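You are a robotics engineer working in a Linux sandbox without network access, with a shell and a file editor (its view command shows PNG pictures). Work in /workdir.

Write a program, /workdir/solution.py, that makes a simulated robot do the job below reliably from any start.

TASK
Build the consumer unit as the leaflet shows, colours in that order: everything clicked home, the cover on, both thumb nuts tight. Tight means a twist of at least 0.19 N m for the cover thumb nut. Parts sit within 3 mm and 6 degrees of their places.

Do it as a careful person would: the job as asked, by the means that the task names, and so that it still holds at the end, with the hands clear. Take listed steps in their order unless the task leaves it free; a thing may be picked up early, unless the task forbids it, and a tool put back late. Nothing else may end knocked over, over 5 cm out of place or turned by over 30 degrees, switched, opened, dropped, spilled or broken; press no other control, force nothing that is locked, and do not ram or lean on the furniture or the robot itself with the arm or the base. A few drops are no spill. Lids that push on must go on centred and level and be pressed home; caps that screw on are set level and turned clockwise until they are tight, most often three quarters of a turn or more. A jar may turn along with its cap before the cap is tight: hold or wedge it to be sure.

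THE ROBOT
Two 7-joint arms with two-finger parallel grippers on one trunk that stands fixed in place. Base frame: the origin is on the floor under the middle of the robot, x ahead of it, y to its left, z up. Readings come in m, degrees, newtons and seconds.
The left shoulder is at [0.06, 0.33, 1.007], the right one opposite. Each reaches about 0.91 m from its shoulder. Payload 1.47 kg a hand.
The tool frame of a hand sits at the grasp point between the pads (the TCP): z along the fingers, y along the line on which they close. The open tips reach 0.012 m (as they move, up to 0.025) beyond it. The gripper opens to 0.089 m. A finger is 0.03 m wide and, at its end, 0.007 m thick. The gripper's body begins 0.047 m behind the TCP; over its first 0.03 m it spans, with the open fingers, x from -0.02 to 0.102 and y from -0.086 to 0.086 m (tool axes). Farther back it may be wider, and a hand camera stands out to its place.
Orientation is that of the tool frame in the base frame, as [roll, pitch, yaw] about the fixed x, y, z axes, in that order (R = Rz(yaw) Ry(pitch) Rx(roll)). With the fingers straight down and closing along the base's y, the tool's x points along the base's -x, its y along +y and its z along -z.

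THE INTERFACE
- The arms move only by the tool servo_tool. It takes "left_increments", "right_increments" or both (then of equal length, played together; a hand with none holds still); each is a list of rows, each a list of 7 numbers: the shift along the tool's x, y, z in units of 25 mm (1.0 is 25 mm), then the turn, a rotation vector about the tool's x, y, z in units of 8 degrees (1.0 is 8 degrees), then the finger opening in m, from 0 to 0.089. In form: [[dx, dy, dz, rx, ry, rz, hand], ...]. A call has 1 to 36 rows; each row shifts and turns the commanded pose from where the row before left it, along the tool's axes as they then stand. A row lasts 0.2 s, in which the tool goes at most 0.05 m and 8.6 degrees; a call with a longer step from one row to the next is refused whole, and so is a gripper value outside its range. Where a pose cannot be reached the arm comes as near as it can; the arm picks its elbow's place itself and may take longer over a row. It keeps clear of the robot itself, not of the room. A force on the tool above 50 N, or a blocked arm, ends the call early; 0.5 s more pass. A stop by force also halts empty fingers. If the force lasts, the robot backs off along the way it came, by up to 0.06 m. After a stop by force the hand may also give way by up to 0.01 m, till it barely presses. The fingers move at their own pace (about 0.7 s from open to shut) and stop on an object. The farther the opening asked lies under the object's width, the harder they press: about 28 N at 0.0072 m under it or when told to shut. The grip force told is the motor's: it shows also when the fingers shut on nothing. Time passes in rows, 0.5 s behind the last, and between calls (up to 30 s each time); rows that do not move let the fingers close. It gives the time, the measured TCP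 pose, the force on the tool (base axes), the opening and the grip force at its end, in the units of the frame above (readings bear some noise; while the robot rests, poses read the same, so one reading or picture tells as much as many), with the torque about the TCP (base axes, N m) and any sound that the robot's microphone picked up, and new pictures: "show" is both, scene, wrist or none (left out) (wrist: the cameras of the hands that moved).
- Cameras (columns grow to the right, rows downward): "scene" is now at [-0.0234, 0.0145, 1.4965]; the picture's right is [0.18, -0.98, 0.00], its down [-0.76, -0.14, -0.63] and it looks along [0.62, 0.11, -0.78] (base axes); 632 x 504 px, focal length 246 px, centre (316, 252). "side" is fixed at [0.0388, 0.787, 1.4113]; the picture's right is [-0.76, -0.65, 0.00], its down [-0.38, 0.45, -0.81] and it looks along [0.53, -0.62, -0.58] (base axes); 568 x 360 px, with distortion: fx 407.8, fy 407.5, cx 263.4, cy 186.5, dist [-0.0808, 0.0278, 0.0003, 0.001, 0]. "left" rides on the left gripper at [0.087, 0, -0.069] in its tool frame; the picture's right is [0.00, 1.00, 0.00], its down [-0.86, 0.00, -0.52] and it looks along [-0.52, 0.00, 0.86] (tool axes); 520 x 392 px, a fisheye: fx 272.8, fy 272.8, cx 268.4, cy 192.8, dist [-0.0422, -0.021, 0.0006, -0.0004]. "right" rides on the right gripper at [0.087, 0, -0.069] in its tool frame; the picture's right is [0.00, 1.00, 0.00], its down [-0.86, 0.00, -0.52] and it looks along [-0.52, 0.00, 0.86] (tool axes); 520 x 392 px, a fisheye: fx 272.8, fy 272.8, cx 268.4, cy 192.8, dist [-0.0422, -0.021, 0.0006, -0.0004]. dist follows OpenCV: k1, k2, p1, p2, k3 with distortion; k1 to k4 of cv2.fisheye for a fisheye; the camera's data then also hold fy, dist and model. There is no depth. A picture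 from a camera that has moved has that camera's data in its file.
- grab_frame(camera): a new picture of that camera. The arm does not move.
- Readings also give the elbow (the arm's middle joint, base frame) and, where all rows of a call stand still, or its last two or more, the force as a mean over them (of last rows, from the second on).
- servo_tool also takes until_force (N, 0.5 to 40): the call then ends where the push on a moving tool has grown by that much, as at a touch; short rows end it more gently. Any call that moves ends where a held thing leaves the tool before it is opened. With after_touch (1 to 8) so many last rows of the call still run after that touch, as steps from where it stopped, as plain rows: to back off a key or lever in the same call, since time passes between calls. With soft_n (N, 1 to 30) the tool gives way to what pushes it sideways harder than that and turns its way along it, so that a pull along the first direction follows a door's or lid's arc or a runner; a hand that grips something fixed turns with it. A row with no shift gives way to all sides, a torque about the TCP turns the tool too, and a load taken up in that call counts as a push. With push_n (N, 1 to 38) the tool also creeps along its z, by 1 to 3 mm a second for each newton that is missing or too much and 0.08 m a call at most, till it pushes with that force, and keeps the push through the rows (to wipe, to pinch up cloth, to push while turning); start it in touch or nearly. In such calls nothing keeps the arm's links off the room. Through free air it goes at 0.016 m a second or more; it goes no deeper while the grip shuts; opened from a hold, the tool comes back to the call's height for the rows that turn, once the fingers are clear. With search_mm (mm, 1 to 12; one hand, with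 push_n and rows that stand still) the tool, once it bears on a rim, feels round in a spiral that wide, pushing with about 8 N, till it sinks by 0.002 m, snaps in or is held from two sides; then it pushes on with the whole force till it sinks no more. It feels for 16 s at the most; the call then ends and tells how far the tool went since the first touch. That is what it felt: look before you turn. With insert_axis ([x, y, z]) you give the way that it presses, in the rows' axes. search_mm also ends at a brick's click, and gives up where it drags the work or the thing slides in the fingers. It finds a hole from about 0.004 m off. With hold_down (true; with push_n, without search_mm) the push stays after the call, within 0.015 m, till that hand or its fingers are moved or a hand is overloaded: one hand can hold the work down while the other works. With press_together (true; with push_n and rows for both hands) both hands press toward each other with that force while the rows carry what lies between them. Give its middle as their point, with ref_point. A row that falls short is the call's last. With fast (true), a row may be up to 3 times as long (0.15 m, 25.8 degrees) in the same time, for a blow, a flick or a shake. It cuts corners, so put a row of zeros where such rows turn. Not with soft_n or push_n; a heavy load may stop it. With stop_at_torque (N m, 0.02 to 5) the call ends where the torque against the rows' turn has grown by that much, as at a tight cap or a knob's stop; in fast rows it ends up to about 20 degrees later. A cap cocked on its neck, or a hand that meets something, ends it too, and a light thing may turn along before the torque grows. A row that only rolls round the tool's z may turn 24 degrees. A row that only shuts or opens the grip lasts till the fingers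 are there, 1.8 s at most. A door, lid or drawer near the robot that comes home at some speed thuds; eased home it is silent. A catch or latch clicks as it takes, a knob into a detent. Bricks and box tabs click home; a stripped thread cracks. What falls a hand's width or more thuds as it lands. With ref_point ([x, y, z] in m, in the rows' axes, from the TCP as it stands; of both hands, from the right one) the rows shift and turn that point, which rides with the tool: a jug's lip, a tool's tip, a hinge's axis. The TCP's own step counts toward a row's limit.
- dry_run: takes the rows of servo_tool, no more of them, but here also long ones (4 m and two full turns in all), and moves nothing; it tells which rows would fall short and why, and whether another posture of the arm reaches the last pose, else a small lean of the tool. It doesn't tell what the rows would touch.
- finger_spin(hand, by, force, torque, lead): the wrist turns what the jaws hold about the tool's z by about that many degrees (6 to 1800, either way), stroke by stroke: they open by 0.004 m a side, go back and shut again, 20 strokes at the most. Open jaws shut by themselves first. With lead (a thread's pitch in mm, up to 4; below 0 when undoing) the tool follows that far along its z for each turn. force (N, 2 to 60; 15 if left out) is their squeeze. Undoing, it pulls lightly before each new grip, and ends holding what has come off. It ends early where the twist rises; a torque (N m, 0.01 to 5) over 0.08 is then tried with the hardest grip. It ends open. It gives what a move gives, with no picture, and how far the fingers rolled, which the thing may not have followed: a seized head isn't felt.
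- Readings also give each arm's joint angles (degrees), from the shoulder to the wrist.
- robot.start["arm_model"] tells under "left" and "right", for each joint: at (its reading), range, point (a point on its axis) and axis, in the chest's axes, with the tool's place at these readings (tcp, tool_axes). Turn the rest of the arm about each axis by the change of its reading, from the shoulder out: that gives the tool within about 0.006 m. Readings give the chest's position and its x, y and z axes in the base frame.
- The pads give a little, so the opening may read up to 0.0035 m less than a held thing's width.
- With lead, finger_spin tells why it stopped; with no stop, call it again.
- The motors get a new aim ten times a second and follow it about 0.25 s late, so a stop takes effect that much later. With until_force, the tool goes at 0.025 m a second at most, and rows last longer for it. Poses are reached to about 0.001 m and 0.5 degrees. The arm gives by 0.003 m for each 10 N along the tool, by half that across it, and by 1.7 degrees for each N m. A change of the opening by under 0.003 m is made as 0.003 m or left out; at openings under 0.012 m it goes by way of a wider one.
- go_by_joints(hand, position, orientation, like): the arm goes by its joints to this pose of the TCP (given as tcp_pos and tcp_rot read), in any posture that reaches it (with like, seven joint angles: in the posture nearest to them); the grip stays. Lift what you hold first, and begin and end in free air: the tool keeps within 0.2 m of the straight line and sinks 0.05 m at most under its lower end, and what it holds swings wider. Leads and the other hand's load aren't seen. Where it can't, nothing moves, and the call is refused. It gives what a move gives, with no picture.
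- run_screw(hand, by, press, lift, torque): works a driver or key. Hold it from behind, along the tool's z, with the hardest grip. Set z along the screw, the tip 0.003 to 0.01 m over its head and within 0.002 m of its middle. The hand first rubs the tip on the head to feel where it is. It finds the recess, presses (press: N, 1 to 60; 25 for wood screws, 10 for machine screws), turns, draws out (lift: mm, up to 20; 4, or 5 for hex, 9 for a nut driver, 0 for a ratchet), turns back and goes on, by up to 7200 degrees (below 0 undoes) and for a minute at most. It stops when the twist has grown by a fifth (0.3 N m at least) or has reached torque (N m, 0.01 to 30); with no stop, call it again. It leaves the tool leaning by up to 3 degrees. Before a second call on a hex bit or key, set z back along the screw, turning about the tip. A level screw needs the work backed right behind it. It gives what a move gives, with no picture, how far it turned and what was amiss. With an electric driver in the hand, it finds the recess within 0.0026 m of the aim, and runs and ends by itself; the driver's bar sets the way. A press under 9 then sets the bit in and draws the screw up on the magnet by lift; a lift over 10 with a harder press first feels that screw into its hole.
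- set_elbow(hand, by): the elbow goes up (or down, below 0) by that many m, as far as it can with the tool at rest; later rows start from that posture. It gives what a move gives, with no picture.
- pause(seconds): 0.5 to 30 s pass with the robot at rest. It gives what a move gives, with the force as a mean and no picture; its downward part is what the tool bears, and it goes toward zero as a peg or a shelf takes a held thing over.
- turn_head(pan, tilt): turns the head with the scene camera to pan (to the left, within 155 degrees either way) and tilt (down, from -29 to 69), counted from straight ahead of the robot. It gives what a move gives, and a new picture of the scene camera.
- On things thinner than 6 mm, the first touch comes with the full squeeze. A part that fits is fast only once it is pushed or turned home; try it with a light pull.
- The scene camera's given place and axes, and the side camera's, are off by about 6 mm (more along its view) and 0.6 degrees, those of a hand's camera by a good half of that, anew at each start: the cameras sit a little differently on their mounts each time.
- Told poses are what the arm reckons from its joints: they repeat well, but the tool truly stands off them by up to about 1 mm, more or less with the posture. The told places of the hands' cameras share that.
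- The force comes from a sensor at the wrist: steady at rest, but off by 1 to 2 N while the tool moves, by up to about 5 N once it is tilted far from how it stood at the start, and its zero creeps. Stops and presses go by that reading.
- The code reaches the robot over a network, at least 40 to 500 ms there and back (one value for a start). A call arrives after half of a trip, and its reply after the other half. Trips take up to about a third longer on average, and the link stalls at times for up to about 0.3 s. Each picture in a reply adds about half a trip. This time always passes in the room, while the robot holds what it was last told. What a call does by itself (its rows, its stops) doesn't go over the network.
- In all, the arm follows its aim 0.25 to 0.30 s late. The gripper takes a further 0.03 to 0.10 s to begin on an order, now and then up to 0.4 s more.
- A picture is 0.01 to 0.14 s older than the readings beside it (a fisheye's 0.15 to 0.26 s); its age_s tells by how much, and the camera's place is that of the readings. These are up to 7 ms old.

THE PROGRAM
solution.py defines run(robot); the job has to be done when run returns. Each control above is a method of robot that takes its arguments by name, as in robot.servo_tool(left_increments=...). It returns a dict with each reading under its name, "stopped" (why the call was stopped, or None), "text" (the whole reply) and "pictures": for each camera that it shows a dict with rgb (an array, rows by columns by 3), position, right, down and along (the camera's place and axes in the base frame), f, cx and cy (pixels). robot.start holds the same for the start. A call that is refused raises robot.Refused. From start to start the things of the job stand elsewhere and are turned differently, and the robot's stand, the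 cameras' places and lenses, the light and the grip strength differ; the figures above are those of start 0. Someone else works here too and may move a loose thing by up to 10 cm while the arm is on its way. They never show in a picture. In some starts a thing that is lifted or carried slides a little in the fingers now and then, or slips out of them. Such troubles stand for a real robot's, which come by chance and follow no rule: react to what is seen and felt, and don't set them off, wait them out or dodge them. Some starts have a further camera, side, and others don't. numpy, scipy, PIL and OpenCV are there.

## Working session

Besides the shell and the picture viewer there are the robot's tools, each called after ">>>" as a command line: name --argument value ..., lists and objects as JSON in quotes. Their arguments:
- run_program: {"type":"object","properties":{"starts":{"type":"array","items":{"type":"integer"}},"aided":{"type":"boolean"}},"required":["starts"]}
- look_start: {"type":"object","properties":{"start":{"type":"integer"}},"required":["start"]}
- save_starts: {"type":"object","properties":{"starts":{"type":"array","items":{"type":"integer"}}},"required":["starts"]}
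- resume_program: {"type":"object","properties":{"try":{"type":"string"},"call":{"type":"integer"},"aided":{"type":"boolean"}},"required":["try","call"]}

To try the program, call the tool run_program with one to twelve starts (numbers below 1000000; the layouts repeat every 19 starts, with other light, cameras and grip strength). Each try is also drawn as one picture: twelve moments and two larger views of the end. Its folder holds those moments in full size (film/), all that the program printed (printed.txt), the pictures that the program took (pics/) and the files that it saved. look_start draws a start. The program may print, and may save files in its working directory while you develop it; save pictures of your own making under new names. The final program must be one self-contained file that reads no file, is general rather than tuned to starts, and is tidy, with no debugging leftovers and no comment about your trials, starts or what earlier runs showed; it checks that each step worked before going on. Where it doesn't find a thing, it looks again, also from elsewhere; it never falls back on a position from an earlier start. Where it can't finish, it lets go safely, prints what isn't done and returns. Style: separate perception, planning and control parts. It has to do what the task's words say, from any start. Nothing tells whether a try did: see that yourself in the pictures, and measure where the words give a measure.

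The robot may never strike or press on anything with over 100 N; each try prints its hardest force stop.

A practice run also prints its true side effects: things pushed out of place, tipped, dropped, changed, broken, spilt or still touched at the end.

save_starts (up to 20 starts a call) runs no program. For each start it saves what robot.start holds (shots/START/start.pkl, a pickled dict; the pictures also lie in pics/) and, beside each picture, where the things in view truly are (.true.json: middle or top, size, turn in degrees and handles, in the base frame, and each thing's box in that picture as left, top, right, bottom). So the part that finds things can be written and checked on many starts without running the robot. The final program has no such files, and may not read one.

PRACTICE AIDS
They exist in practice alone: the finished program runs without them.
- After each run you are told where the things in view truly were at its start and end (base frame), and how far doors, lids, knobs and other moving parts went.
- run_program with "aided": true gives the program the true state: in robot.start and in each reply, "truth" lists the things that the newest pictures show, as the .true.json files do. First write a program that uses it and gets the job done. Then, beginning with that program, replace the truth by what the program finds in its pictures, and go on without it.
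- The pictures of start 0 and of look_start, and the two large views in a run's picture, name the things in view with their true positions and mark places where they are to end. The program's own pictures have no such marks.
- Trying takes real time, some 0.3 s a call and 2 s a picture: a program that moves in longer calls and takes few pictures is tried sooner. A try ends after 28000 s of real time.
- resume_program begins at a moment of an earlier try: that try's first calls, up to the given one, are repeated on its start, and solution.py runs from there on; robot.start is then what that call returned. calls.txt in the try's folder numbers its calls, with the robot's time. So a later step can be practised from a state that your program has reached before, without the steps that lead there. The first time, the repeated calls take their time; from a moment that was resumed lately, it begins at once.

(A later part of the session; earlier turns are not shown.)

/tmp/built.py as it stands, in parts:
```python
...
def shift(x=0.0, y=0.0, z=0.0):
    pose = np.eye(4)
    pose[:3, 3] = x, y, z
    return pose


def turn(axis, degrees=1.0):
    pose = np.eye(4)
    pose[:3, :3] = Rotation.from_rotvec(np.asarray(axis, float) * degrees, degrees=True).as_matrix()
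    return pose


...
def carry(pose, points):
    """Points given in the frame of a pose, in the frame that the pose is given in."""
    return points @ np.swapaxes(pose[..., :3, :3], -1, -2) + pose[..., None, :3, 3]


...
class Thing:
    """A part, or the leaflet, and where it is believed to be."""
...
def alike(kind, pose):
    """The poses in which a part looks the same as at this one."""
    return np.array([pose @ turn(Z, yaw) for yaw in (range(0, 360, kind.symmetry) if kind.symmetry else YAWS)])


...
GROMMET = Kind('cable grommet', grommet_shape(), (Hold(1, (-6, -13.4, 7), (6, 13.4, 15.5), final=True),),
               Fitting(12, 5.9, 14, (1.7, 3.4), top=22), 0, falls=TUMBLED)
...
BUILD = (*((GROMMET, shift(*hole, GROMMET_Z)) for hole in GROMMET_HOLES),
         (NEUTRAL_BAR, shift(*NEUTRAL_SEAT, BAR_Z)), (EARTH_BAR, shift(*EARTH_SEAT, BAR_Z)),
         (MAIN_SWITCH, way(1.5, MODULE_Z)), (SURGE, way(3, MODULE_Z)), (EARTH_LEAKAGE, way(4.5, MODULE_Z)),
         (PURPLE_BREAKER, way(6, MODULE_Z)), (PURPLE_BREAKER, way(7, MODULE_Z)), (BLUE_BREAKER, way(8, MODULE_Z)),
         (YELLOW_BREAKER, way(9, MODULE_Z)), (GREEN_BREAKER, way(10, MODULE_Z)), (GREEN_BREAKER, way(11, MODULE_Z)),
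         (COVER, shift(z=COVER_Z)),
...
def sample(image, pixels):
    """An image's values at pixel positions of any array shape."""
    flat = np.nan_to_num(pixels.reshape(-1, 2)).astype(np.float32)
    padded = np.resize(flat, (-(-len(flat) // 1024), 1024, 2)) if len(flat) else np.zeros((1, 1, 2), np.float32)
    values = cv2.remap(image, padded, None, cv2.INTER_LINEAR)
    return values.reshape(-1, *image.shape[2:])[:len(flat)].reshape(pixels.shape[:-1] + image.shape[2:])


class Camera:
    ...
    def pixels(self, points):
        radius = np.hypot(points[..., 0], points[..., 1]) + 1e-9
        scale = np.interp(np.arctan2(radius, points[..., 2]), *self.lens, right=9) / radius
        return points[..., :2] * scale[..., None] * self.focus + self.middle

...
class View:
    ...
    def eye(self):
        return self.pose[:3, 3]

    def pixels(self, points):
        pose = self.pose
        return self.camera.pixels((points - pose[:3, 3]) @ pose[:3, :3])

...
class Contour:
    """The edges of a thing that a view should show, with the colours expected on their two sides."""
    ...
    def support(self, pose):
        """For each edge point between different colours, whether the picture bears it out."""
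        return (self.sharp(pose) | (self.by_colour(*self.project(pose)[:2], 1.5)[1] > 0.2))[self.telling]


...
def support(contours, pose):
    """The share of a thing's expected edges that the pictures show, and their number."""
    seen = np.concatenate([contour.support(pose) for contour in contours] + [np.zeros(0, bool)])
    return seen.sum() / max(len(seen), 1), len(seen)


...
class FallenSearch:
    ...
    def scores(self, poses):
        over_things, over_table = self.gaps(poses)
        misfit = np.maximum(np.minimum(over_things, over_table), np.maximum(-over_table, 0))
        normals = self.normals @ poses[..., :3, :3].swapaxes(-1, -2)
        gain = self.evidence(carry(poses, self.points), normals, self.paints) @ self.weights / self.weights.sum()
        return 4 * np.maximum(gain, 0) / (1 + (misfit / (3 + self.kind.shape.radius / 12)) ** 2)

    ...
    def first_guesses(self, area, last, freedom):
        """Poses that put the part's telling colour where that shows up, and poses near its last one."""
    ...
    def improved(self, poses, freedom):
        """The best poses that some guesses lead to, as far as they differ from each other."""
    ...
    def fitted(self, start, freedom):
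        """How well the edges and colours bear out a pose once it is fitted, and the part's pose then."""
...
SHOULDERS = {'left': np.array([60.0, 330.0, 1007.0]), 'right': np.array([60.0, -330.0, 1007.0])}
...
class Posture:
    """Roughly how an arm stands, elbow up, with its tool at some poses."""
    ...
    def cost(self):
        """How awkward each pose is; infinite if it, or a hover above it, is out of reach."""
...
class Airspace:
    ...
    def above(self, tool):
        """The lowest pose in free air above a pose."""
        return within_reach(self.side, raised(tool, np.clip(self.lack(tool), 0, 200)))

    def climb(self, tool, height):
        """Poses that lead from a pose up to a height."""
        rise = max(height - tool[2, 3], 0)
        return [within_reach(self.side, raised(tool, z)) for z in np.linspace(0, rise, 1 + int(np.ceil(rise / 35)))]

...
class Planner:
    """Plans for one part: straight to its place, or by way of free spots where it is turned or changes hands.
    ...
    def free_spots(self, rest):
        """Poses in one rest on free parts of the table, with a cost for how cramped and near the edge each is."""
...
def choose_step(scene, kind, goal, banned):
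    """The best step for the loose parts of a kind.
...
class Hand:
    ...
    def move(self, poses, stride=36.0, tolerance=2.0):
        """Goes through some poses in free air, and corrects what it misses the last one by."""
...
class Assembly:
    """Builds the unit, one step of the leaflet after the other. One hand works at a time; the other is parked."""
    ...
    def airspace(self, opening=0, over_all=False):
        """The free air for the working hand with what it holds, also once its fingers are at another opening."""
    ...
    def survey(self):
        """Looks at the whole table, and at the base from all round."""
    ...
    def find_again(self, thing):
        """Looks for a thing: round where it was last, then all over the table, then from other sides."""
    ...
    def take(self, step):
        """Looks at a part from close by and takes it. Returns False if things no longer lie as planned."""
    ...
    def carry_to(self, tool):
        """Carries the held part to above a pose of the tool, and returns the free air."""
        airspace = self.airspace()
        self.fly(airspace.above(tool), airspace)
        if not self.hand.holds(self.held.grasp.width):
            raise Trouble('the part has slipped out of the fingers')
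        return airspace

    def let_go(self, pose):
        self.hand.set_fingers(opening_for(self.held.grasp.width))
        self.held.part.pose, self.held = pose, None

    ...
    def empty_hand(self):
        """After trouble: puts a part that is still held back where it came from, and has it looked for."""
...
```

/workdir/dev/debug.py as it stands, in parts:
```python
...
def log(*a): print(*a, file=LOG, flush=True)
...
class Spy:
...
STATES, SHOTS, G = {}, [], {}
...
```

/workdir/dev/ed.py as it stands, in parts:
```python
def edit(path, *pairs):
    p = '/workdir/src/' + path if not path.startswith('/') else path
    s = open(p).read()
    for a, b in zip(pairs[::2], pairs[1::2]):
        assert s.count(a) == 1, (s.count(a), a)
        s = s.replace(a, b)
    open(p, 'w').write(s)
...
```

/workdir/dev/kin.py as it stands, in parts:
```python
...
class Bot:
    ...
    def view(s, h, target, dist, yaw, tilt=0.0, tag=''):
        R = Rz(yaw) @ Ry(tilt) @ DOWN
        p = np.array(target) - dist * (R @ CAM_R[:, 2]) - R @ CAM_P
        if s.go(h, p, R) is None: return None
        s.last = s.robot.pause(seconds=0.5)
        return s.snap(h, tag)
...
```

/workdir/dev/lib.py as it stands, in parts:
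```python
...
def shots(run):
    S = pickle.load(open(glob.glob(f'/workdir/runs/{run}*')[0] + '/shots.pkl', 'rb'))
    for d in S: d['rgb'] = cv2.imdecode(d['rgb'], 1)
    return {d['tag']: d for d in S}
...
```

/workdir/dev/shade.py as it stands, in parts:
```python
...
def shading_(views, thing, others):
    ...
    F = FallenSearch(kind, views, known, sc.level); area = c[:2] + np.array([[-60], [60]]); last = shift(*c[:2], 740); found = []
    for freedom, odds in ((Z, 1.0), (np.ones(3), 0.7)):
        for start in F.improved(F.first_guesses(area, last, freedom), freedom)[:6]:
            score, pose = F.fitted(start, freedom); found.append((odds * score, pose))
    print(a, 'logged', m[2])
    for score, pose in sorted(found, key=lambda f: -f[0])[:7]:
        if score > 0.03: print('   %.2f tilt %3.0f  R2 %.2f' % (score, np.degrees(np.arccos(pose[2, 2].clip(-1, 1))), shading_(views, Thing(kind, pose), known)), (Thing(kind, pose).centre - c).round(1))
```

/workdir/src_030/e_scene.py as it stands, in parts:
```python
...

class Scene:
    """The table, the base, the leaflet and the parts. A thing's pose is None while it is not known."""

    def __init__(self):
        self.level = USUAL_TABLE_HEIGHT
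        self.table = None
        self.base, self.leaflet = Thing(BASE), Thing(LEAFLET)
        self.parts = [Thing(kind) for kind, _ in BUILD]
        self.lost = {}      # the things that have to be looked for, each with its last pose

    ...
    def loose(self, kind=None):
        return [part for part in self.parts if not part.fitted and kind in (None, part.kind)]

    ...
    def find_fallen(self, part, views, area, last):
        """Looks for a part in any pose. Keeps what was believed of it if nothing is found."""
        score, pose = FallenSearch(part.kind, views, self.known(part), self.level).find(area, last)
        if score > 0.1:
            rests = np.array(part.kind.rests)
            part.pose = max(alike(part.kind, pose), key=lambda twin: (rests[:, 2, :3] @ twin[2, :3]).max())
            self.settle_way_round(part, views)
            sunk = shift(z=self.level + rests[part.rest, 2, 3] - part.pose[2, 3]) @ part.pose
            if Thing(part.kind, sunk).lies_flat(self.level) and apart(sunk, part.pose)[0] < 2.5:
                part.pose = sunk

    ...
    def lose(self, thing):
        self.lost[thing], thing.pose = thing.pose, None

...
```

View /workdir/v/a.png

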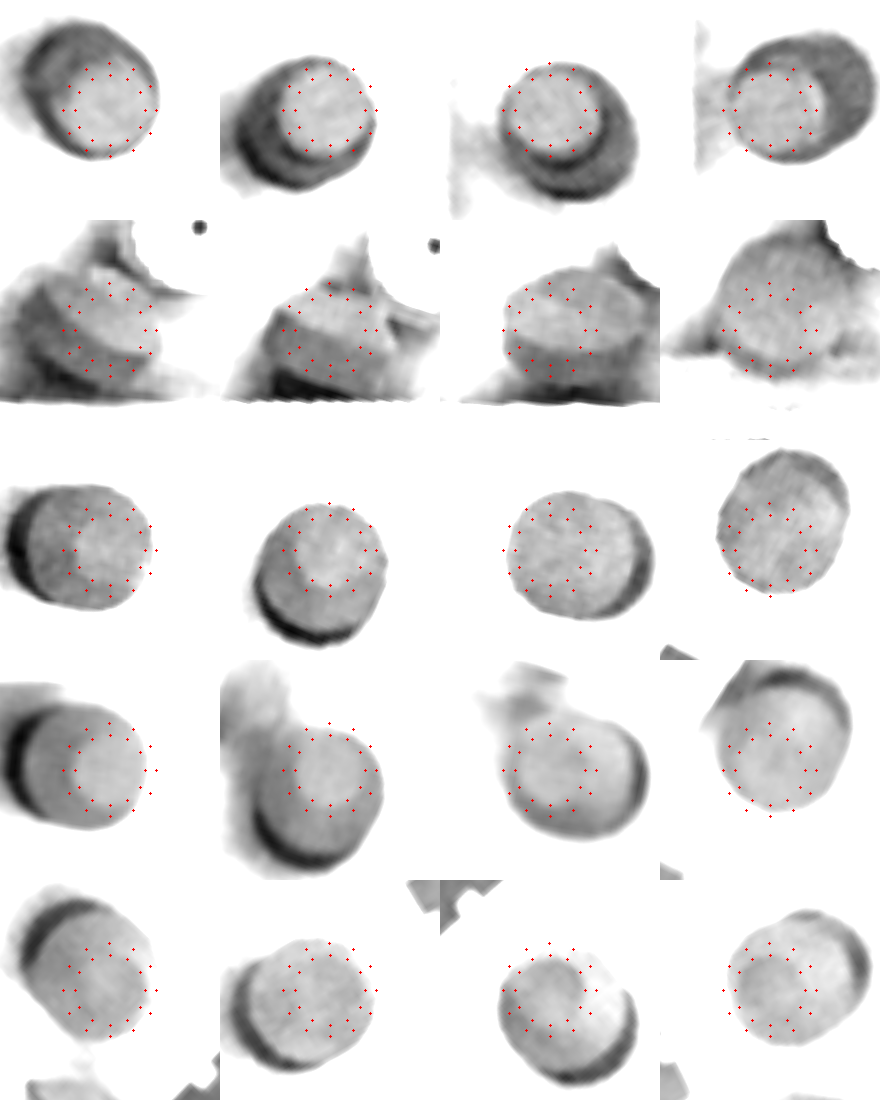

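```bash
cd /workdir && export OMP_NUM_THREADS=1 OPENBLAS_NUM_THREADS=1 && python - <<'EOF'
exec(open('dev/lib.py').read())
for r in ('030_start76', '030_start77', '030_start72', '030_start74', '030_start80'):
    S = shots(r); print(r, [(t, d['held'][0]) for t, d in S.items() if d.get('held') and d['held'][0] >= 16])
EOF
sq() { sed 's/  */ /g' | cut -c1-150; }; awk '/found again #665/,/^end/' runs/027_start64/log.txt | grep -v "REFUSED\|force/gap\|tighten\|base #" | sq | head -14; echo; awk '/found again #702/,/^end/' runs/027_start67/log.txt | grep -v "REFUSED\|force/gap\|tighten\|base #" | sq | head -16; echo;  awk '/found again #71 /,/found again #165/' runs/027_start69/log.txt | grep -v "REFUSED\|base #" | sq | head -24
```

```text
030_start76 [(774, 16), (792, 17), (821, 17), (885, 17)]
030_start77 [(709, 16), (786, 17)]
030_start72 [(680, 17), (713, 16)]
030_start74 [(681, 16), (699, 17)]
030_start80 [(678, 16), (696, 17)]
 found again #665 thumb nut [ 444.3 -116.3] -> [442.1 -77.1 746.9] 2 flat [ 33.9 328.1 0.1] 0
#665 t1362 thumb nut r0 [476. 251.] left w24 lean 0/0 roll 11/-51 FINAL tip [0. 0. 4.5] c3.8 cpu12.4
 check #670 [ 0.1 -0.3 0. 0. 0. 0. ] 
 picked gap 23.2
 inhand [ 1.2 -0.4 -0.7 -0.1 -0.3 -0. ] [ 1. 59.] true [ 0.1 0.1 -0.8] 1
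 feel 6 True [-0.3 1.2 5.8] gap 23.2
 #775 servo_tool ['stopped in row 13 (left hand): the torque grew by the amount asked; the commanded pose is now the measured one']
 #782 servo_tool ['stopped in row 2 (left hand): the torque grew by the amount asked; the commanded pose is now the measured one']
#784 t1658 thumb nut r2 [442. -77.] right w24 lean 60/30 roll 15/37 -> [ 482. -263.] tip [ 5.6 0. -0.7] c22.4 cpu8.8
 check #790 [-0.9 -0.3 0. -0. 0. 1.1] 
#801 t1694 thumb nut r1 [ 482. -263.] right w24 lean 30/60 roll -60/15 -> [ 480. -270.] tip [ 3.4 0. 14.8] c12.3 cpu4.7
 check #805 [ 0. 0.2 2.8 -0.7 0. 0. ] 
 picked gap 23.2
 feel 3 stopped 13.9 above

 found again #702 blanking plate [ 597.8 -213.1] -> [ 505.4 -262. 749.8] 2 flat [ 227.6 -120. 0.2] 0
#702 t1490 blanking plate r0 [ 733. -382.] right w28 lean 0/0 roll -44/69 FINAL tip [-8.7 0. 11.5] c4.3 cpu3.2
 check #706 [-0.3 -0.1 0. 0. 0. 0.3] 
 inhand [-1.9 0. -0.6 0.1 2.8 -0.1] [ 0.9 76. ] used true [ 0.6 0.3 -0.4] 0
 feel 14 True [0.1 0.6 0.8] gap 28.1
 #717 servo_tool ['heard: snap']
 feel 39.0 True [-0. 0.7 -1.7] CLICK gap 28.1
#718 t1536 blanking plate r2 [ 505. -262.] right w51 lean 30/60 roll -17/-11 -> [ 498. -263.] tip [-2.1 0. 10.1] c26.3 cpu2.9
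 check #724 [ 0.6 0.4 0. 0. 0. -1.5] 
 picked gap 52.1
 feel 3 stopped 12.2 above
#733 t1561 blanking plate r1 [ 498. -263.] right w28 lean 60/30 roll 150/-55 -> [ 505. -270.] tip [-6.7 0. 13. ] c14.9 cpu2.4
 check #738 [ 0. -0.9 -1.3 0.1 0. -0. ] 
#749 t1593 blanking plate r0 [ 505. -270.] right w28 lean 0/0 roll 83/71 FINAL tip [-8.7 0. 11.5] c4.3 cpu0.2
 check #753 [ 0.8 0.5 0. 0. 0. -0. ] 
 inhand [ 0.9 -0.2 -1.5 -0.1 -1.5 0.1] [ 0.7 76. ] used true [ 1.4 17.5 -35. ] 0

 found again #71 cable grommet [620.1 62.7] -> [584. 3.3 751. ] 0 flat [-1. 0.7 2. ] 54
#71 t170 cable grommet r0 [ 487. -310.] right w27 lean 0/0 roll 27/-35 FINAL tip [4.1 0. 9.2] c4.7 cpu2.0
 check #75 [ 0.1 -0.1 0. 0. 0. 0. ] 
 inhand [-0.6 -0. 0.3 0. 1. 0. ] [ 1. 48.] true [ 0.1 0. -0. ] 0
 feel 14 True [-1. 0.3 1. ] gap 26.7
 #87 servo_tool ['heard: snap']
 feel 39.0 True [-0.8 0. -0.5] CLICK gap 26.7
#88 t218 cable grommet r0 [584. 3.] left w27 lean 60/60 roll 5/2 -> [530. -90.] tip [ 7.5 0. 21.8] c19.3 cpu1.4
 check #94 [ 0.2 -0.5 0. 0. -0. -0. ] 
 picked gap 27.6
#103 t247 cable grommet r0 [530. -90.] left w27 lean 0/0 roll -33/31 FINAL tip [4.1 0. 9.2] c4.4 cpu1.3
 check #107 [ 0.6 -0.2 0. 0. 0. 0. ] 
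 inhand [ 3. -0. 0.6 0. -1.6 -0. ] [ 0.7 35. ] used true [-0.8 0.3 1.9] 55
 feel 14 True [0.7 0.6 3.9] gap 27.2
 feel 39.0 False [ 1.1 4.3 -1.4] gap 26.5
 press on cable grommet
 feel 10 True [0. 0.6 5.8] gap 0.0
 feel 39.0 False [ 2.6 12. 6.1] gap 0.0
 pressed left lean 2 False
 press on cable grommet
 feel 10 True [-0.1 0.3 5.4] gap 0.0
 feel 39.0 False [2.7 9.6 6. ] gap 0.0
 pressed left lean 2 False
 TROUBLE in install the part does not click home
```

```bash
cd /workdir && export OMP_NUM_THREADS=1 OPENBLAS_NUM_THREADS=1 && python - <<'EOF'
exec(open('dev/ed.py').read())
edit('e_scene.py', '''            rests = np.array(part.kind.rests)
            part.pose = max(''', '''            rests = np.array(part.kind.rests)
            if part.kind is GROMMET and abs(pose[2, 2]) > 0.95:
                pose = right_way_up(views, pose)
            part.pose = max(''',
'''class Scene:
''', '''def right_way_up(views, pose):
    """A standing grommet's pose. Its outline is alike both ways up, but a dark ring shows round its upturned foot."""
    middle = GROMMET.shape.centre
    top, ring = carry(pose, middle) + middle, alike(GROMMET, np.eye(4))[:, :3, 0]
    rim, centre = ([np.median(sample(view.rgb, view.pixels(top + radius * ring))) for view in views] for radius in (11, 3))
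    upturned = np.median(np.divide(rim, centre)) < 0.8
    return pose if upturned == (pose[2, 2] < 0) else pose @ shift(*middle) @ turn(Y, 180) @ shift(*-middle)


class Scene:
''')
EOF
cat > dev/x_drop.py <<'EOF'

def run(robot):
    spy = G['spy'] = Spy(robot, 0); A = Assembly(spy); sc = A.scene; rng = np.random.default_rng(int(A.hands['left'].pose[0, 3] * 10))
    try:
        A.survey()
        part = min(sc.loose(GROMMET), key=lambda p: np.linalg.norm(p.centre[:2] - [520, 0]))
        for other in sc.loose(GROMMET): other.fitted = other is not part
        for i in range(14):
            try:
                A.empty_hand()
                while sc.lost: A.find_again(next(iter(sc.lost)))
                if part.pose is None: break
                step = choose_step(sc, GROMMET, sc.base.pose @ BUILD[0][1], [])
                if step is None or not A.take(step): continue
                P = Planner(sc, part); spots, cramp = P.free_spots(0)
                spot = spots[np.argmin(cramp + np.linalg.norm(spots[:, :2, 3] - [540, 60 if step.side == 'left' else -60], axis=1) / 400)][:3, 3]
                hand = A.hand; bearing = np.degrees(np.arctan2(*(spot - SHOULDERS[step.side])[1::-1]))
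                tool = shift(*spot + [0, 0, rng.uniform(45, 110)]) @ turn(Z, bearing + 180) @ turn(Y, 180 + rng.uniform(-10, 55))
                if not np.isfinite(Posture(step.side, tool).cost()): tool = tool @ turn(Z, 180)
                A.carry_to(tool); hand.move([tool]); A.let_go(shift(*spot)); sc.lose(part)
                air = A.airspace(); hand.move(air.climb(hand.aim, air.above(hand.aim)[2, 3])[1:])
            except Trouble as e: log('trouble', e)
    except Exception: log(traceback.format_exc()[-700:])
    pickle.dump(SHOTS, open('shots.pkl', 'wb'))
EOF
python dev/mk.py +dev/x_drop.py; CROP=170,130,370,330 SC=2 python dev/show2.py 030_start76:774 030_start76:792 030_start76:821
```

```text
(no output)
```

View /workdir/v/a.png

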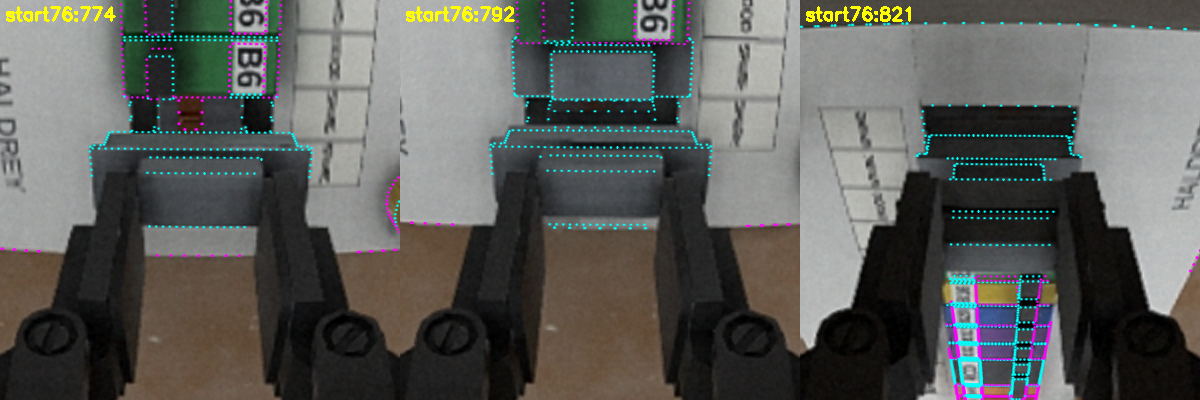

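>>> run_program --starts '[72,78]' --aided true

```text
start 72: the program ran to its end; ended at 947 s after 440 calls; force stops 0; side effects: none; picture: runs/031_start72/film.png
truly, at the start (base frame, m): consumer unit cover middle [0.651, 0.473, 0.761], turned -19.0 degrees; main switch module middle [0.782, -0.151, 0.758], turned -114.0 degrees; surge module middle [0.713, -0.372, 0.749], turned 63.0 degrees; earth leakage module middle [0.529, -0.358, 0.758], turned 140.0 degrees; purple breaker middle [0.642, -0.183, 0.778], turned -98.0 degrees; purple breaker middle [0.527, -0.137, 0.778], turned -106.0 degrees; blue breaker middle [0.807, -0.229, 0.778], turned -107.0 degrees; yellow breaker middle [0.675, -0.276, 0.778], turned -84.0 degrees; green breaker middle [0.642, -0.117, 0.778], turned -82.0 degrees; green breaker middle [0.499, -0.186, 0.778], turned -93.0 degrees; neutral bar middle [0.531, 0.183, 0.747], turned -166.0 degrees; earth bar middle [0.548, 0.028, 0.747], turned -71.0 degrees; cable grommet middle [0.589, -0.231, 0.751], turned -177.0 degrees; cable grommet middle [0.481, -0.047, 0.751], turned -51.0 degrees; blanking plate middle [0.902, -0.216, 0.75], turned -5.0 degrees; cover thumb nut middle [0.535, 0.246, 0.747], turned 44.0 degrees
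truly, at the end (base frame, m): consumer unit cover middle [0.651, 0.473, 0.761], turned -19.0 degrees; main switch module middle [0.782, -0.151, 0.758], turned -114.0 degrees; surge module middle [0.713, -0.372, 0.749], turned 63.0 degrees; earth leakage module middle [0.529, -0.358, 0.758], turned 140.0 degrees; purple breaker middle [0.642, -0.183, 0.778], turned -98.0 degrees; purple breaker middle [0.527, -0.137, 0.778], turned -106.0 degrees; blue breaker middle [0.807, -0.229, 0.778], turned -107.0 degrees; yellow breaker middle [0.675, -0.276, 0.778], turned -84.0 degrees; green breaker middle [0.642, -0.117, 0.778], turned -82.0 degrees; green breaker middle [0.499, -0.186, 0.778], turned -93.0 degrees; neutral bar middle [0.531, 0.184, 0.747], turned -166.0 degrees; earth bar middle [0.548, 0.028, 0.747], turned -71.0 degrees; cable grommet middle [0.589, -0.231, 0.751], turned -177.0 degrees; cable grommet middle [0.536, 0.127, 0.751], turned -93.0 degrees; blanking plate middle [0.902, -0.216, 0.75], turned -5.0 degrees; cover thumb nut middle [0.535, 0.246, 0.747], turned 44.0 degrees

start 78: the program ran to its end; ended at 979 s after 453 calls; force stops 0; side effects: none; picture: runs/031_start78/film.png
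truly, at the start (base frame, m): consumer unit cover middle [0.667, 0.457, 0.761], turned 179.0 degrees; main switch module middle [0.774, -0.162, 0.758], turned -179.0 degrees; surge module middle [0.713, -0.355, 0.749], turned 2.0 degrees; earth leakage module middle [0.831, -0.416, 0.758], turned -113.0 degrees; purple breaker middle [0.636, -0.233, 0.778], turned -86.0 degrees; purple breaker middle [0.513, -0.189, 0.778], turned -68.0 degrees; blue breaker middle [0.763, -0.23, 0.778], turned -93.0 degrees; yellow breaker middle [0.716, -0.282, 0.778], turned -90.0 degrees; green breaker middle [0.614, -0.173, 0.778], turned -108.0 degrees; green breaker middle [0.526, -0.24, 0.778], turned -90.0 degrees; neutral bar middle [0.518, 0.086, 0.747], turned 169.0 degrees; earth bar middle [0.503, -0.056, 0.747], turned -9.0 degrees; cable grommet middle [0.588, 0.2, 0.751], turned -145.0 degrees; cable grommet middle [0.507, -0.36, 0.751], turned 148.0 degrees; blanking plate middle [0.497, -0.299, 0.75], turned -116.0 degrees; cover thumb nut middle [0.781, 0.28, 0.747], turned -99.0 degrees
truly, at the end (base frame, m):
```

```bash
cd /workdir && grep -h "found again\|rouble\|TROUBLE\|Error" runs/031*/log.txt | sed 's/  */ /g; s/cable grommet \[[^]]*\] ->//' | cut -c1-130; echo; grep -H -B0 "inhand.*NONE" runs/0[2-3]*/log.txt | sed 's/runs.//; s/.log.txt://; s/  */ /g' | cut -c1-150; grep -c inhand runs/02[5-8]*/log.txt runs/030*/log.txt | awk -F: '{s+=$2} END {print s, "in-hand looks"}'
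```

```text
 found again #72  [496. 131.3 751. ] 2 flat [-1. -0.3 0. ] 180
 found again #105  [583.9 101.3 751. ] 2 flat
 found again #134  [518.9 155. 751. ] 0 flat [ 0.1 -1. 2. ] 55
 found again #162  [535.8 107.7 751. ] 0 flat [-0.8 0.3 0. ] 0
 found again #192  [552. 117.3 752.7] 1 [-0.84, -0.09, 0.53] [-1. -0.3 0.3] 54
 found again #222  [548.2 121.3 752.7] 1 [-0.82, -0.1, 0.57] [-1.2 -0.3 0.3] 54
 found again #250  [530.3 125.4 751. ] 0 flat [-0.3 -0.4 0. ] 0
 found again #280  [554.1 113.9 751. ] 0 flat [-1.1 0.1 0. ] 0
 found again #310  [551.6 115.3 751. ] 0 flat [-0.6 -0.3 0. ] 0
 found again #339  [558.5 112. 751. ] 0 flat [-0.5 -0. 0. ] 0
 found again #368  [577. 106.7 751. ] 0 flat [-1. 0.3 0. ] 0
 found again #398  [553.9 115.3 751. ] 0 flat [-0.9 -0.3 0. ] 0
 found again #426  [500.3 126.4 751. ] 2 flat [-0.3 -0.4 0. ] 180
 found again #74  [548.1 3.4 751. ] 0 flat [-0.1 -0.4 0. ] 0
 found again #106  [550. 4.6 751. ] 0 flat [-0. -0.6 0. ] 0
 found again #137  [545.7 4.9 751. ] 0 flat [ 0.3 -0.9 0. ] 0
 found again #166  [491.9 19.7 751. ] 2 flat
 found again #199  [545.9 7.9 751. ] 2 flat [ 0.1 -0.9 0. ] 180
 found again #221  [473.2 13.5 751. ] 2 flat [-0.2 -0.5 0. ] 180
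 found again #252  [544.4 7. 751. ] 0 flat [ 0.6 -1. 2. ] 137
 found again #281  [446.8 -28.3 751. ] 2 flat
 found again #312  [543.5 7.2 751. ] 2 flat
 found again #343  [545.7 6.4 751. ] 2 flat [ 0.3 -0.4 0. ] 180
 found again #377  [556.1 2.8 751. ] 0 flat [-0.1 -0.8 0. ] 0
 found again #409  [553.4 3.3 751. ] 0 flat [ 0.6 -0.3 0. ] 0
 found again #440  [552.2 -0.7 751. ] 0 flat [-0.2 -0.3 0. ] 0

025_start38 inhand [-1.2 -0. 0. -0.1 1.2 0.1] [ 0.5 57. ] NONE true [-0.1 -0.1 0.4] 0
--
025_start39 inhand [ 1. -0. -0.5 0. -0.1 -0. ] [ 0.5 62. ] NONE true [-137.8 239.3 -25.8] 0
--
025_start39 inhand [-0.1 -0. 0.5 0. 0.1 0. ] [ 0.5 63. ] NONE true [-138.1 239. -25.7] 0
--
025_start39 inhand [-1. -0.1 0.5 -0. -0.5 0. ] [ 0.5 73. ] NONE true [ 57.4 -376.6 -107.6] 0
--
025_start42 inhand [-0.9 0. 0.1 0.2 0.7 -0.2] [ 0.5 74. ] NONE true [ 0.3 -1. 0.1] 0
--
028_start76 inhand [ 5. 0. -1.8 -0. -8.7 0.1] [ 0.6 63. ] NONE true [ 0.3 0.8 -0.3] 0
--
030_start76 inhand [-0.1 0.1 1.5 -0. -0.7 -0. ] [ 0.1 40. ] NONE true [0.7 0.7 0.4] 0
602 in-hand looks
```

```bash
cd /workdir && export OMP_NUM_THREADS=1 OPENBLAS_NUM_THREADS=1 && python - <<'EOF'
s = open('dev/shade.py').read()
s = s[:s.index("    for freedom, odds in")] + '''    for freedom, odds in ((Z, 1.0), (np.ones(3), 0.7)):
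        for start in F.improved(F.first_guesses(area, last, freedom), freedom)[:6]:
            score, pose = F.fitted(start, freedom); T = Thing(kind, pose); C = [Contour(v, T, known) for v in views]
            sharp = np.concatenate([c_.sharp(pose) for c_ in C]); two = np.concatenate([c_.colours[0] != c_.colours[1] for c_ in C])
            found.append((odds, np.degrees(np.arccos(pose[2, 2].clip(-1, 1))), support(C, pose)[0], sharp.mean(), sharp[two].mean(), float(F.scores(pose @ shift(*kind.shape.centre))), shading_(views, T, known), pose))
    pickle.dump((found, m[2]), open('/tmp/cand_%s_%d.pkl' % (r, n), 'wb'))
    print(a, 'logged', m[2])
    stand = [f for f in found if abs(f[1] - 90) > 70]; lean = [f for f in found if abs(f[1] - 90) <= 70]
    for f in sorted(stand, key=lambda f: -f[2] * f[3] * f[5])[:1] + sorted(lean, key=lambda f: -f[2] * f[3] * f[5])[:3]: print('   odds %.1f tilt %3.0f sup %.2f sharp %.2f outer %.2f col %.2f R2 %.2f' % f[:7], 'z %.1f' % Thing(kind, f[7]).centre[2])
'''
open('dev/shade4.py', 'w').write(s)
EOF
(python dev/shade4.py 031_start72:{134,192,222,162,72}:grommet 027_start69:71:grommet > /tmp/s1.txt &  python dev/shade4.py 031_start78:{252,74,199,377}:grommet 025_start44:69:grommet > /tmp/s2.txt; wait); cat /tmp/s1.txt /tmp/s2.txt; python dev/shade3.py 031_start72:{134,192}:grommet 031_start78:{252,74}:grommet
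```

```text
031_start72:134:grommet logged  0 flat [ 0.1 -1.   2. ] 55
   odds 1.0 tilt   0 sup 0.99 sharp 0.57 outer 0.60 col 0.76 R2 0.63 z 751.5
   odds 0.7 tilt  55 sup 0.99 sharp 0.58 outer 0.62 col 0.78 R2 0.67 z 752.7
   odds 0.7 tilt  58 sup 0.98 sharp 0.46 outer 0.49 col 0.76 R2 0.62 z 752.5
   odds 0.7 tilt  24 sup 0.96 sharp 0.43 outer 0.51 col 0.72 R2 0.63 z 752.1
031_start72:192:grommet logged  1 [-0.84, -0.09, 0.53] [-1.  -0.3  0.3] 54
   odds 0.7 tilt  55 sup 0.99 sharp 0.81 outer 0.86 col 0.65 R2 0.78 z 752.4
   odds 0.7 tilt  53 sup 1.00 sharp 0.83 outer 0.90 col 0.56 R2 0.78 z 752.4
   odds 0.7 tilt  66 sup 0.98 sharp 0.50 outer 0.60 col 0.64 R2 0.72 z 752.4
031_start72:222:grommet logged  1 [-0.82, -0.1, 0.57] [-1.2 -0.3  0.3] 54
   odds 0.7 tilt  55 sup 1.00 sharp 0.79 outer 0.86 col 0.70 R2 0.71 z 752.7
   odds 0.7 tilt  57 sup 1.00 sharp 0.78 outer 0.86 col 0.67 R2 0.71 z 752.7
   odds 0.7 tilt  53 sup 1.00 sharp 0.82 outer 0.89 col 0.60 R2 0.71 z 752.6
031_start72:162:grommet logged  0 flat [-0.8  0.3  0. ] 0
   odds 1.0 tilt   0 sup 1.00 sharp 0.95 outer 0.97 col 0.71 R2 0.79 z 750.6
   odds 0.7 tilt  54 sup 1.00 sharp 0.61 outer 0.73 col 0.63 R2 0.65 z 751.3
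   odds 0.7 tilt  65 sup 1.00 sharp 0.57 outer 0.67 col 0.67 R2 0.49 z 751.7
   odds 0.7 tilt  38 sup 1.00 sharp 0.67 outer 0.76 col 0.51 R2 0.45 z 750.9
031_start72:72:grommet logged  2 flat [-1.  -0.3  0. ] 180
   odds 1.0 tilt   0 sup 1.00 sharp 0.96 outer 0.97 col 0.66 R2 0.57 z 749.5
   odds 0.7 tilt  62 sup 0.97 sharp 0.57 outer 0.64 col 0.60 R2 0.54 z 750.8
   odds 0.7 tilt  38 sup 1.00 sharp 0.69 outer 0.76 col 0.44 R2 0.50 z 750.1
   odds 0.7 tilt  33 sup 1.00 sharp 0.68 outer 0.75 col 0.42 R2 0.56 z 750.2
027_start69:71:grommet logged  0 flat [-1.   0.7  2. ] 54
   odds 1.0 tilt   0 sup 1.00 sharp 0.46 outer 0.49 col 0.82 R2 0.57 z 750.5
   odds 0.7 tilt  51 sup 0.99 sharp 0.46 outer 0.46 col 0.84 R2 0.53 z 752.6
   odds 0.7 tilt  27 sup 0.99 sharp 0.41 outer 0.41 col 0.78 R2 0.58 z 752.4
   odds 0.7 tilt  21 sup 0.96 sharp 0.34 outer 0.36 col 0.86 R2 0.68 z 752.7
031_start78:252:grommet logged  0 flat [ 0.6 -1.   2. ] 137
   odds 1.0 tilt   0 sup 1.00 sharp 0.74 outer 0.75 col 0.80 R2 0.33 z 750.7
   odds 0.7 tilt  56 sup 0.99 sharp 0.60 outer 0.68 col 0.78 R2 0.29 z 752.3
   odds 0.7 tilt  56 sup 0.99 sharp 0.58 outer 0.67 col 0.76 R2 0.34 z 751.8
   odds 0.7 tilt  31 sup 0.97 sharp 0.63 outer 0.63 col 0.65 R2 0.28 z 751.6
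031_start78:74:grommet logged  0 flat [-0.1 -0.4  0. ] 0
   odds 1.0 tilt   0 sup 1.00 sharp 0.97 outer 0.99 col 0.87 R2 0.90 z 750.1
   odds 0.7 tilt  44 sup 1.00 sharp 0.74 outer 0.83 col 0.56 R2 0.65 z 750.5
   odds 0.7 tilt  23 sup 1.00 sharp 0.76 outer 0.84 col 0.52 R2 0.66 z 750.0
   odds 0.7 tilt  46 sup 1.00 sharp 0.72 outer 0.79 col 0.54 R2 0.53 z 750.7
031_start78:199:grommet logged  2 flat [ 0.1 -0.9  0. ] 180
   odds 1.0 tilt   0 sup 1.00 sharp 0.98 outer 0.98 col 0.76 R2 0.65 z 749.3
   odds 0.7 tilt  49 sup 0.99 sharp 0.69 outer 0.78 col 0.52 R2 0.56 z 750.1
   odds 0.7 tilt  48 sup 1.00 sharp 0.71 outer 0.78 col 0.47 R2 0.59 z 750.0
   odds 0.7 tilt  45 sup 1.00 sharp 0.71 outer 0.80 col 0.47 R2 0.54 z 749.9
031_start78:377:grommet logged  0 flat [-0.1 -0.8  0. ] 0
   odds 1.0 tilt   0 sup 1.00 sharp 0.97 outer 0.99 col 0.88 R2 0.87 z 750.4
   odds 0.7 tilt  42 sup 1.00 sharp 0.73 outer 0.81 col 0.62 R2 0.63 z 751.0
   odds 0.7 tilt  46 sup 1.00 sharp 0.72 outer 0.80 col 0.62 R2 0.69 z 750.8
   odds 0.7 tilt  44 sup 1.00 sharp 0.67 outer 0.76 col 0.67 R2 0.68 z 751.4
025_start44:69:grommet logged  0 flat [ 0.3 -0.6  0. ] 0
   odds 1.0 tilt   0 sup 1.00 sharp 0.81 outer 0.81 col 0.69 R2 0.86 z 750.2
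   odds 0.7 tilt  33 sup 1.00 sharp 0.65 outer 0.68 col 0.52 R2 0.52 z 751.2
   odds 0.7 tilt  39 sup 1.00 sharp 0.59 outer 0.67 col 0.57 R2 0.65 z 751.3
   odds 0.7 tilt  57 sup 1.00 sharp 0.54 outer 0.66 col 0.55 R2 0.73 z 750.8
031_start72:134:grommet 761.0 ] 55 [ 0  0 -1 -3 -3 -3 -2  1 -3  1 12]
031_start72:134:grommet 762 ] 55 [ 0 -1 -1 -2 -3 -1  1  3  0  7 17]
031_start72:192:grommet 761.0 ] 54 [ 0 -1 -2 -3 -5 -5 -1  3  9 31 58]
031_start72:192:grommet 762 ] 54 [ 0 -1 -2 -3 -4 -1  3  6 15 37 61]
031_start78:252:grommet 761.0  137 [  0  -4 -11 -12 -16 -12  -7  -1  13  35  69]
031_start78:252:grommet 762  137 [  0  -6 -12 -16 -17 -13  -5   1  14  42  72]
031_start78:74:grommet 761.0  ] 0 [  0   0   0  -2  -7 -12  -7  -3  -1  14  46]
031_start78:74:grommet 762  ] 0 [ 0  0  0 -2 -6 -8 -5 -1  2 23 51]
```

View /workdir/v/a.png

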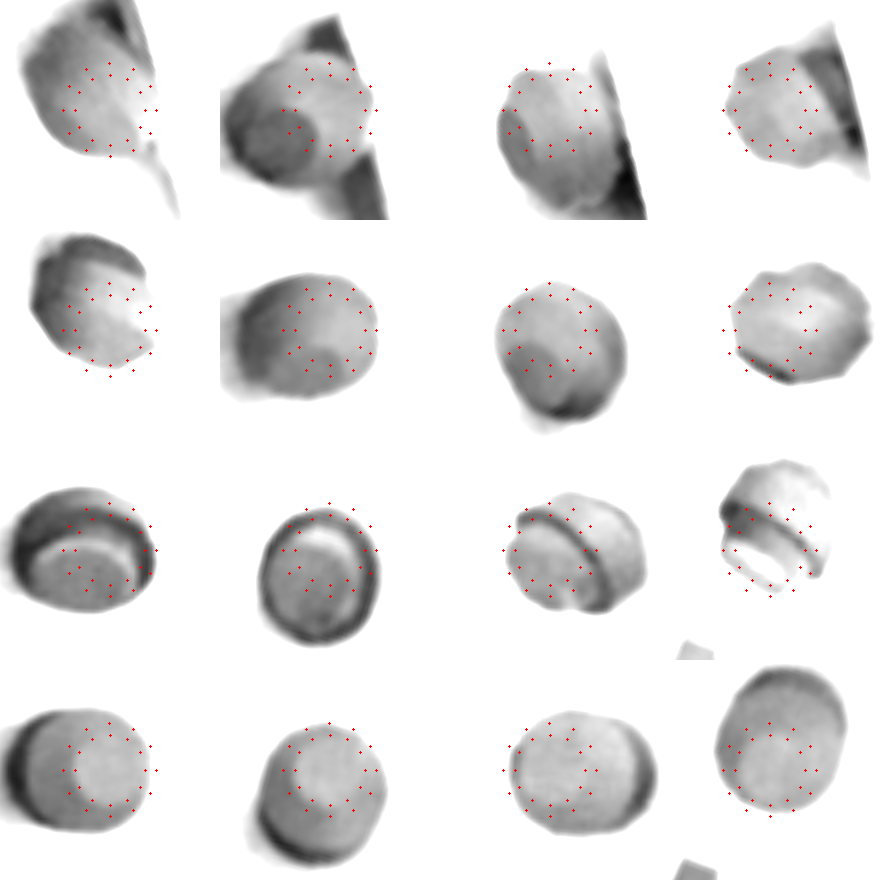

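```bash
cd /workdir && export OMP_NUM_THREADS=1 OPENBLAS_NUM_THREADS=1 && python - <<'EOF'
s = open('dev/shade.py').read()
s = s[:s.index("    for freedom, odds in")] + '''    t0 = time.time(); mid = shift(*kind.shape.centre); out = {}
    for tilt in (0, 55, 90, 137):
        starts = np.array([shift(*c[:2], 751 + (2 if tilt else 0)) @ turn(Z, yaw) @ turn(Y, tilt) for yaw in (range(0, 360, 30) if tilt else [0])])
        res = [F.fitted(s_, Z) for s_ in starts]; sc_, pose = max(res, key=lambda x: x[0])
        out[tilt] = '%.2f/%.2f' % (sc_, shading_(views, Thing(kind, pose), known))
    print(a, m[2][-4:], out, '%.0fs' % (time.time() - t0))
'''
open('dev/shade5.py', 'w').write(s)
EOF
(python dev/shade5.py 031_start72:{134,192,222,162,72,250}:grommet 027_start69:71:grommet > /tmp/s1.txt &  python dev/shade5.py 031_start78:{252,74,199,377}:grommet 025_start44:69:grommet 025_start47:69:grommet 030_start78:72:grommet > /tmp/s2.txt; wait); cat /tmp/s1.txt /tmp/s2.txt
```

```text
031_start72:134:grommet ] 55 {0: '0.38/0.63', 55: '0.42/0.67', 90: '0.17/0.57', 137: '0.16/0.32'} 4s
031_start72:192:grommet ] 54 {0: '0.27/0.65', 55: '0.51/0.77', 90: '0.26/0.62', 137: '0.18/0.35'} 3s
031_start72:222:grommet ] 54 {0: '0.27/0.60', 55: '0.54/0.71', 90: '0.27/0.59', 137: '0.17/0.35'} 3s
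031_start72:162:grommet  ] 0 {0: '0.61/0.79', 55: '0.38/0.48', 90: '0.24/0.46', 137: '0.22/0.40'} 3s
031_start72:72:grommet  180 {0: '0.60/0.57', 55: '0.29/0.49', 90: '0.19/0.37', 137: '0.18/0.20'} 3s
031_start72:250:grommet  ] 0 {0: '0.66/0.89', 55: '0.37/0.55', 90: '0.25/0.51', 137: '0.22/0.41'} 4s
027_start69:71:grommet ] 54 {0: '0.33/0.57', 55: '0.37/0.53', 90: '0.20/0.49', 137: '0.15/0.22'} 4s
031_start78:252:grommet  137 {0: '0.59/0.34', 55: '0.46/0.29', 90: '0.29/0.26', 137: '0.43/0.39'} 4s
031_start78:74:grommet  ] 0 {0: '0.85/0.90', 55: '0.41/0.77', 90: '0.28/0.42', 137: '0.26/0.27'} 4s
031_start78:199:grommet  180 {0: '0.73/0.65', 55: '0.33/0.55', 90: '0.22/0.37', 137: '0.21/0.18'} 3s
031_start78:377:grommet  ] 0 {0: '0.82/0.87', 55: '0.43/0.65', 90: '0.29/0.63', 137: '0.27/0.36'} 3s
025_start44:69:grommet  ] 0 {0: '0.54/0.85', 55: '0.32/0.63', 90: '0.20/0.55', 137: '0.19/0.28'} 3s
025_start47:69:grommet  ] 0 {0: '0.76/0.70', 55: '0.41/0.45', 90: '0.27/0.42', 137: '0.26/0.30'} 3s
030_start78:72:grommet  180 {0: '0.68/0.64', 55: '0.38/0.45', 90: '0.23/0.53', 137: '0.21/0.30'} 3s
```

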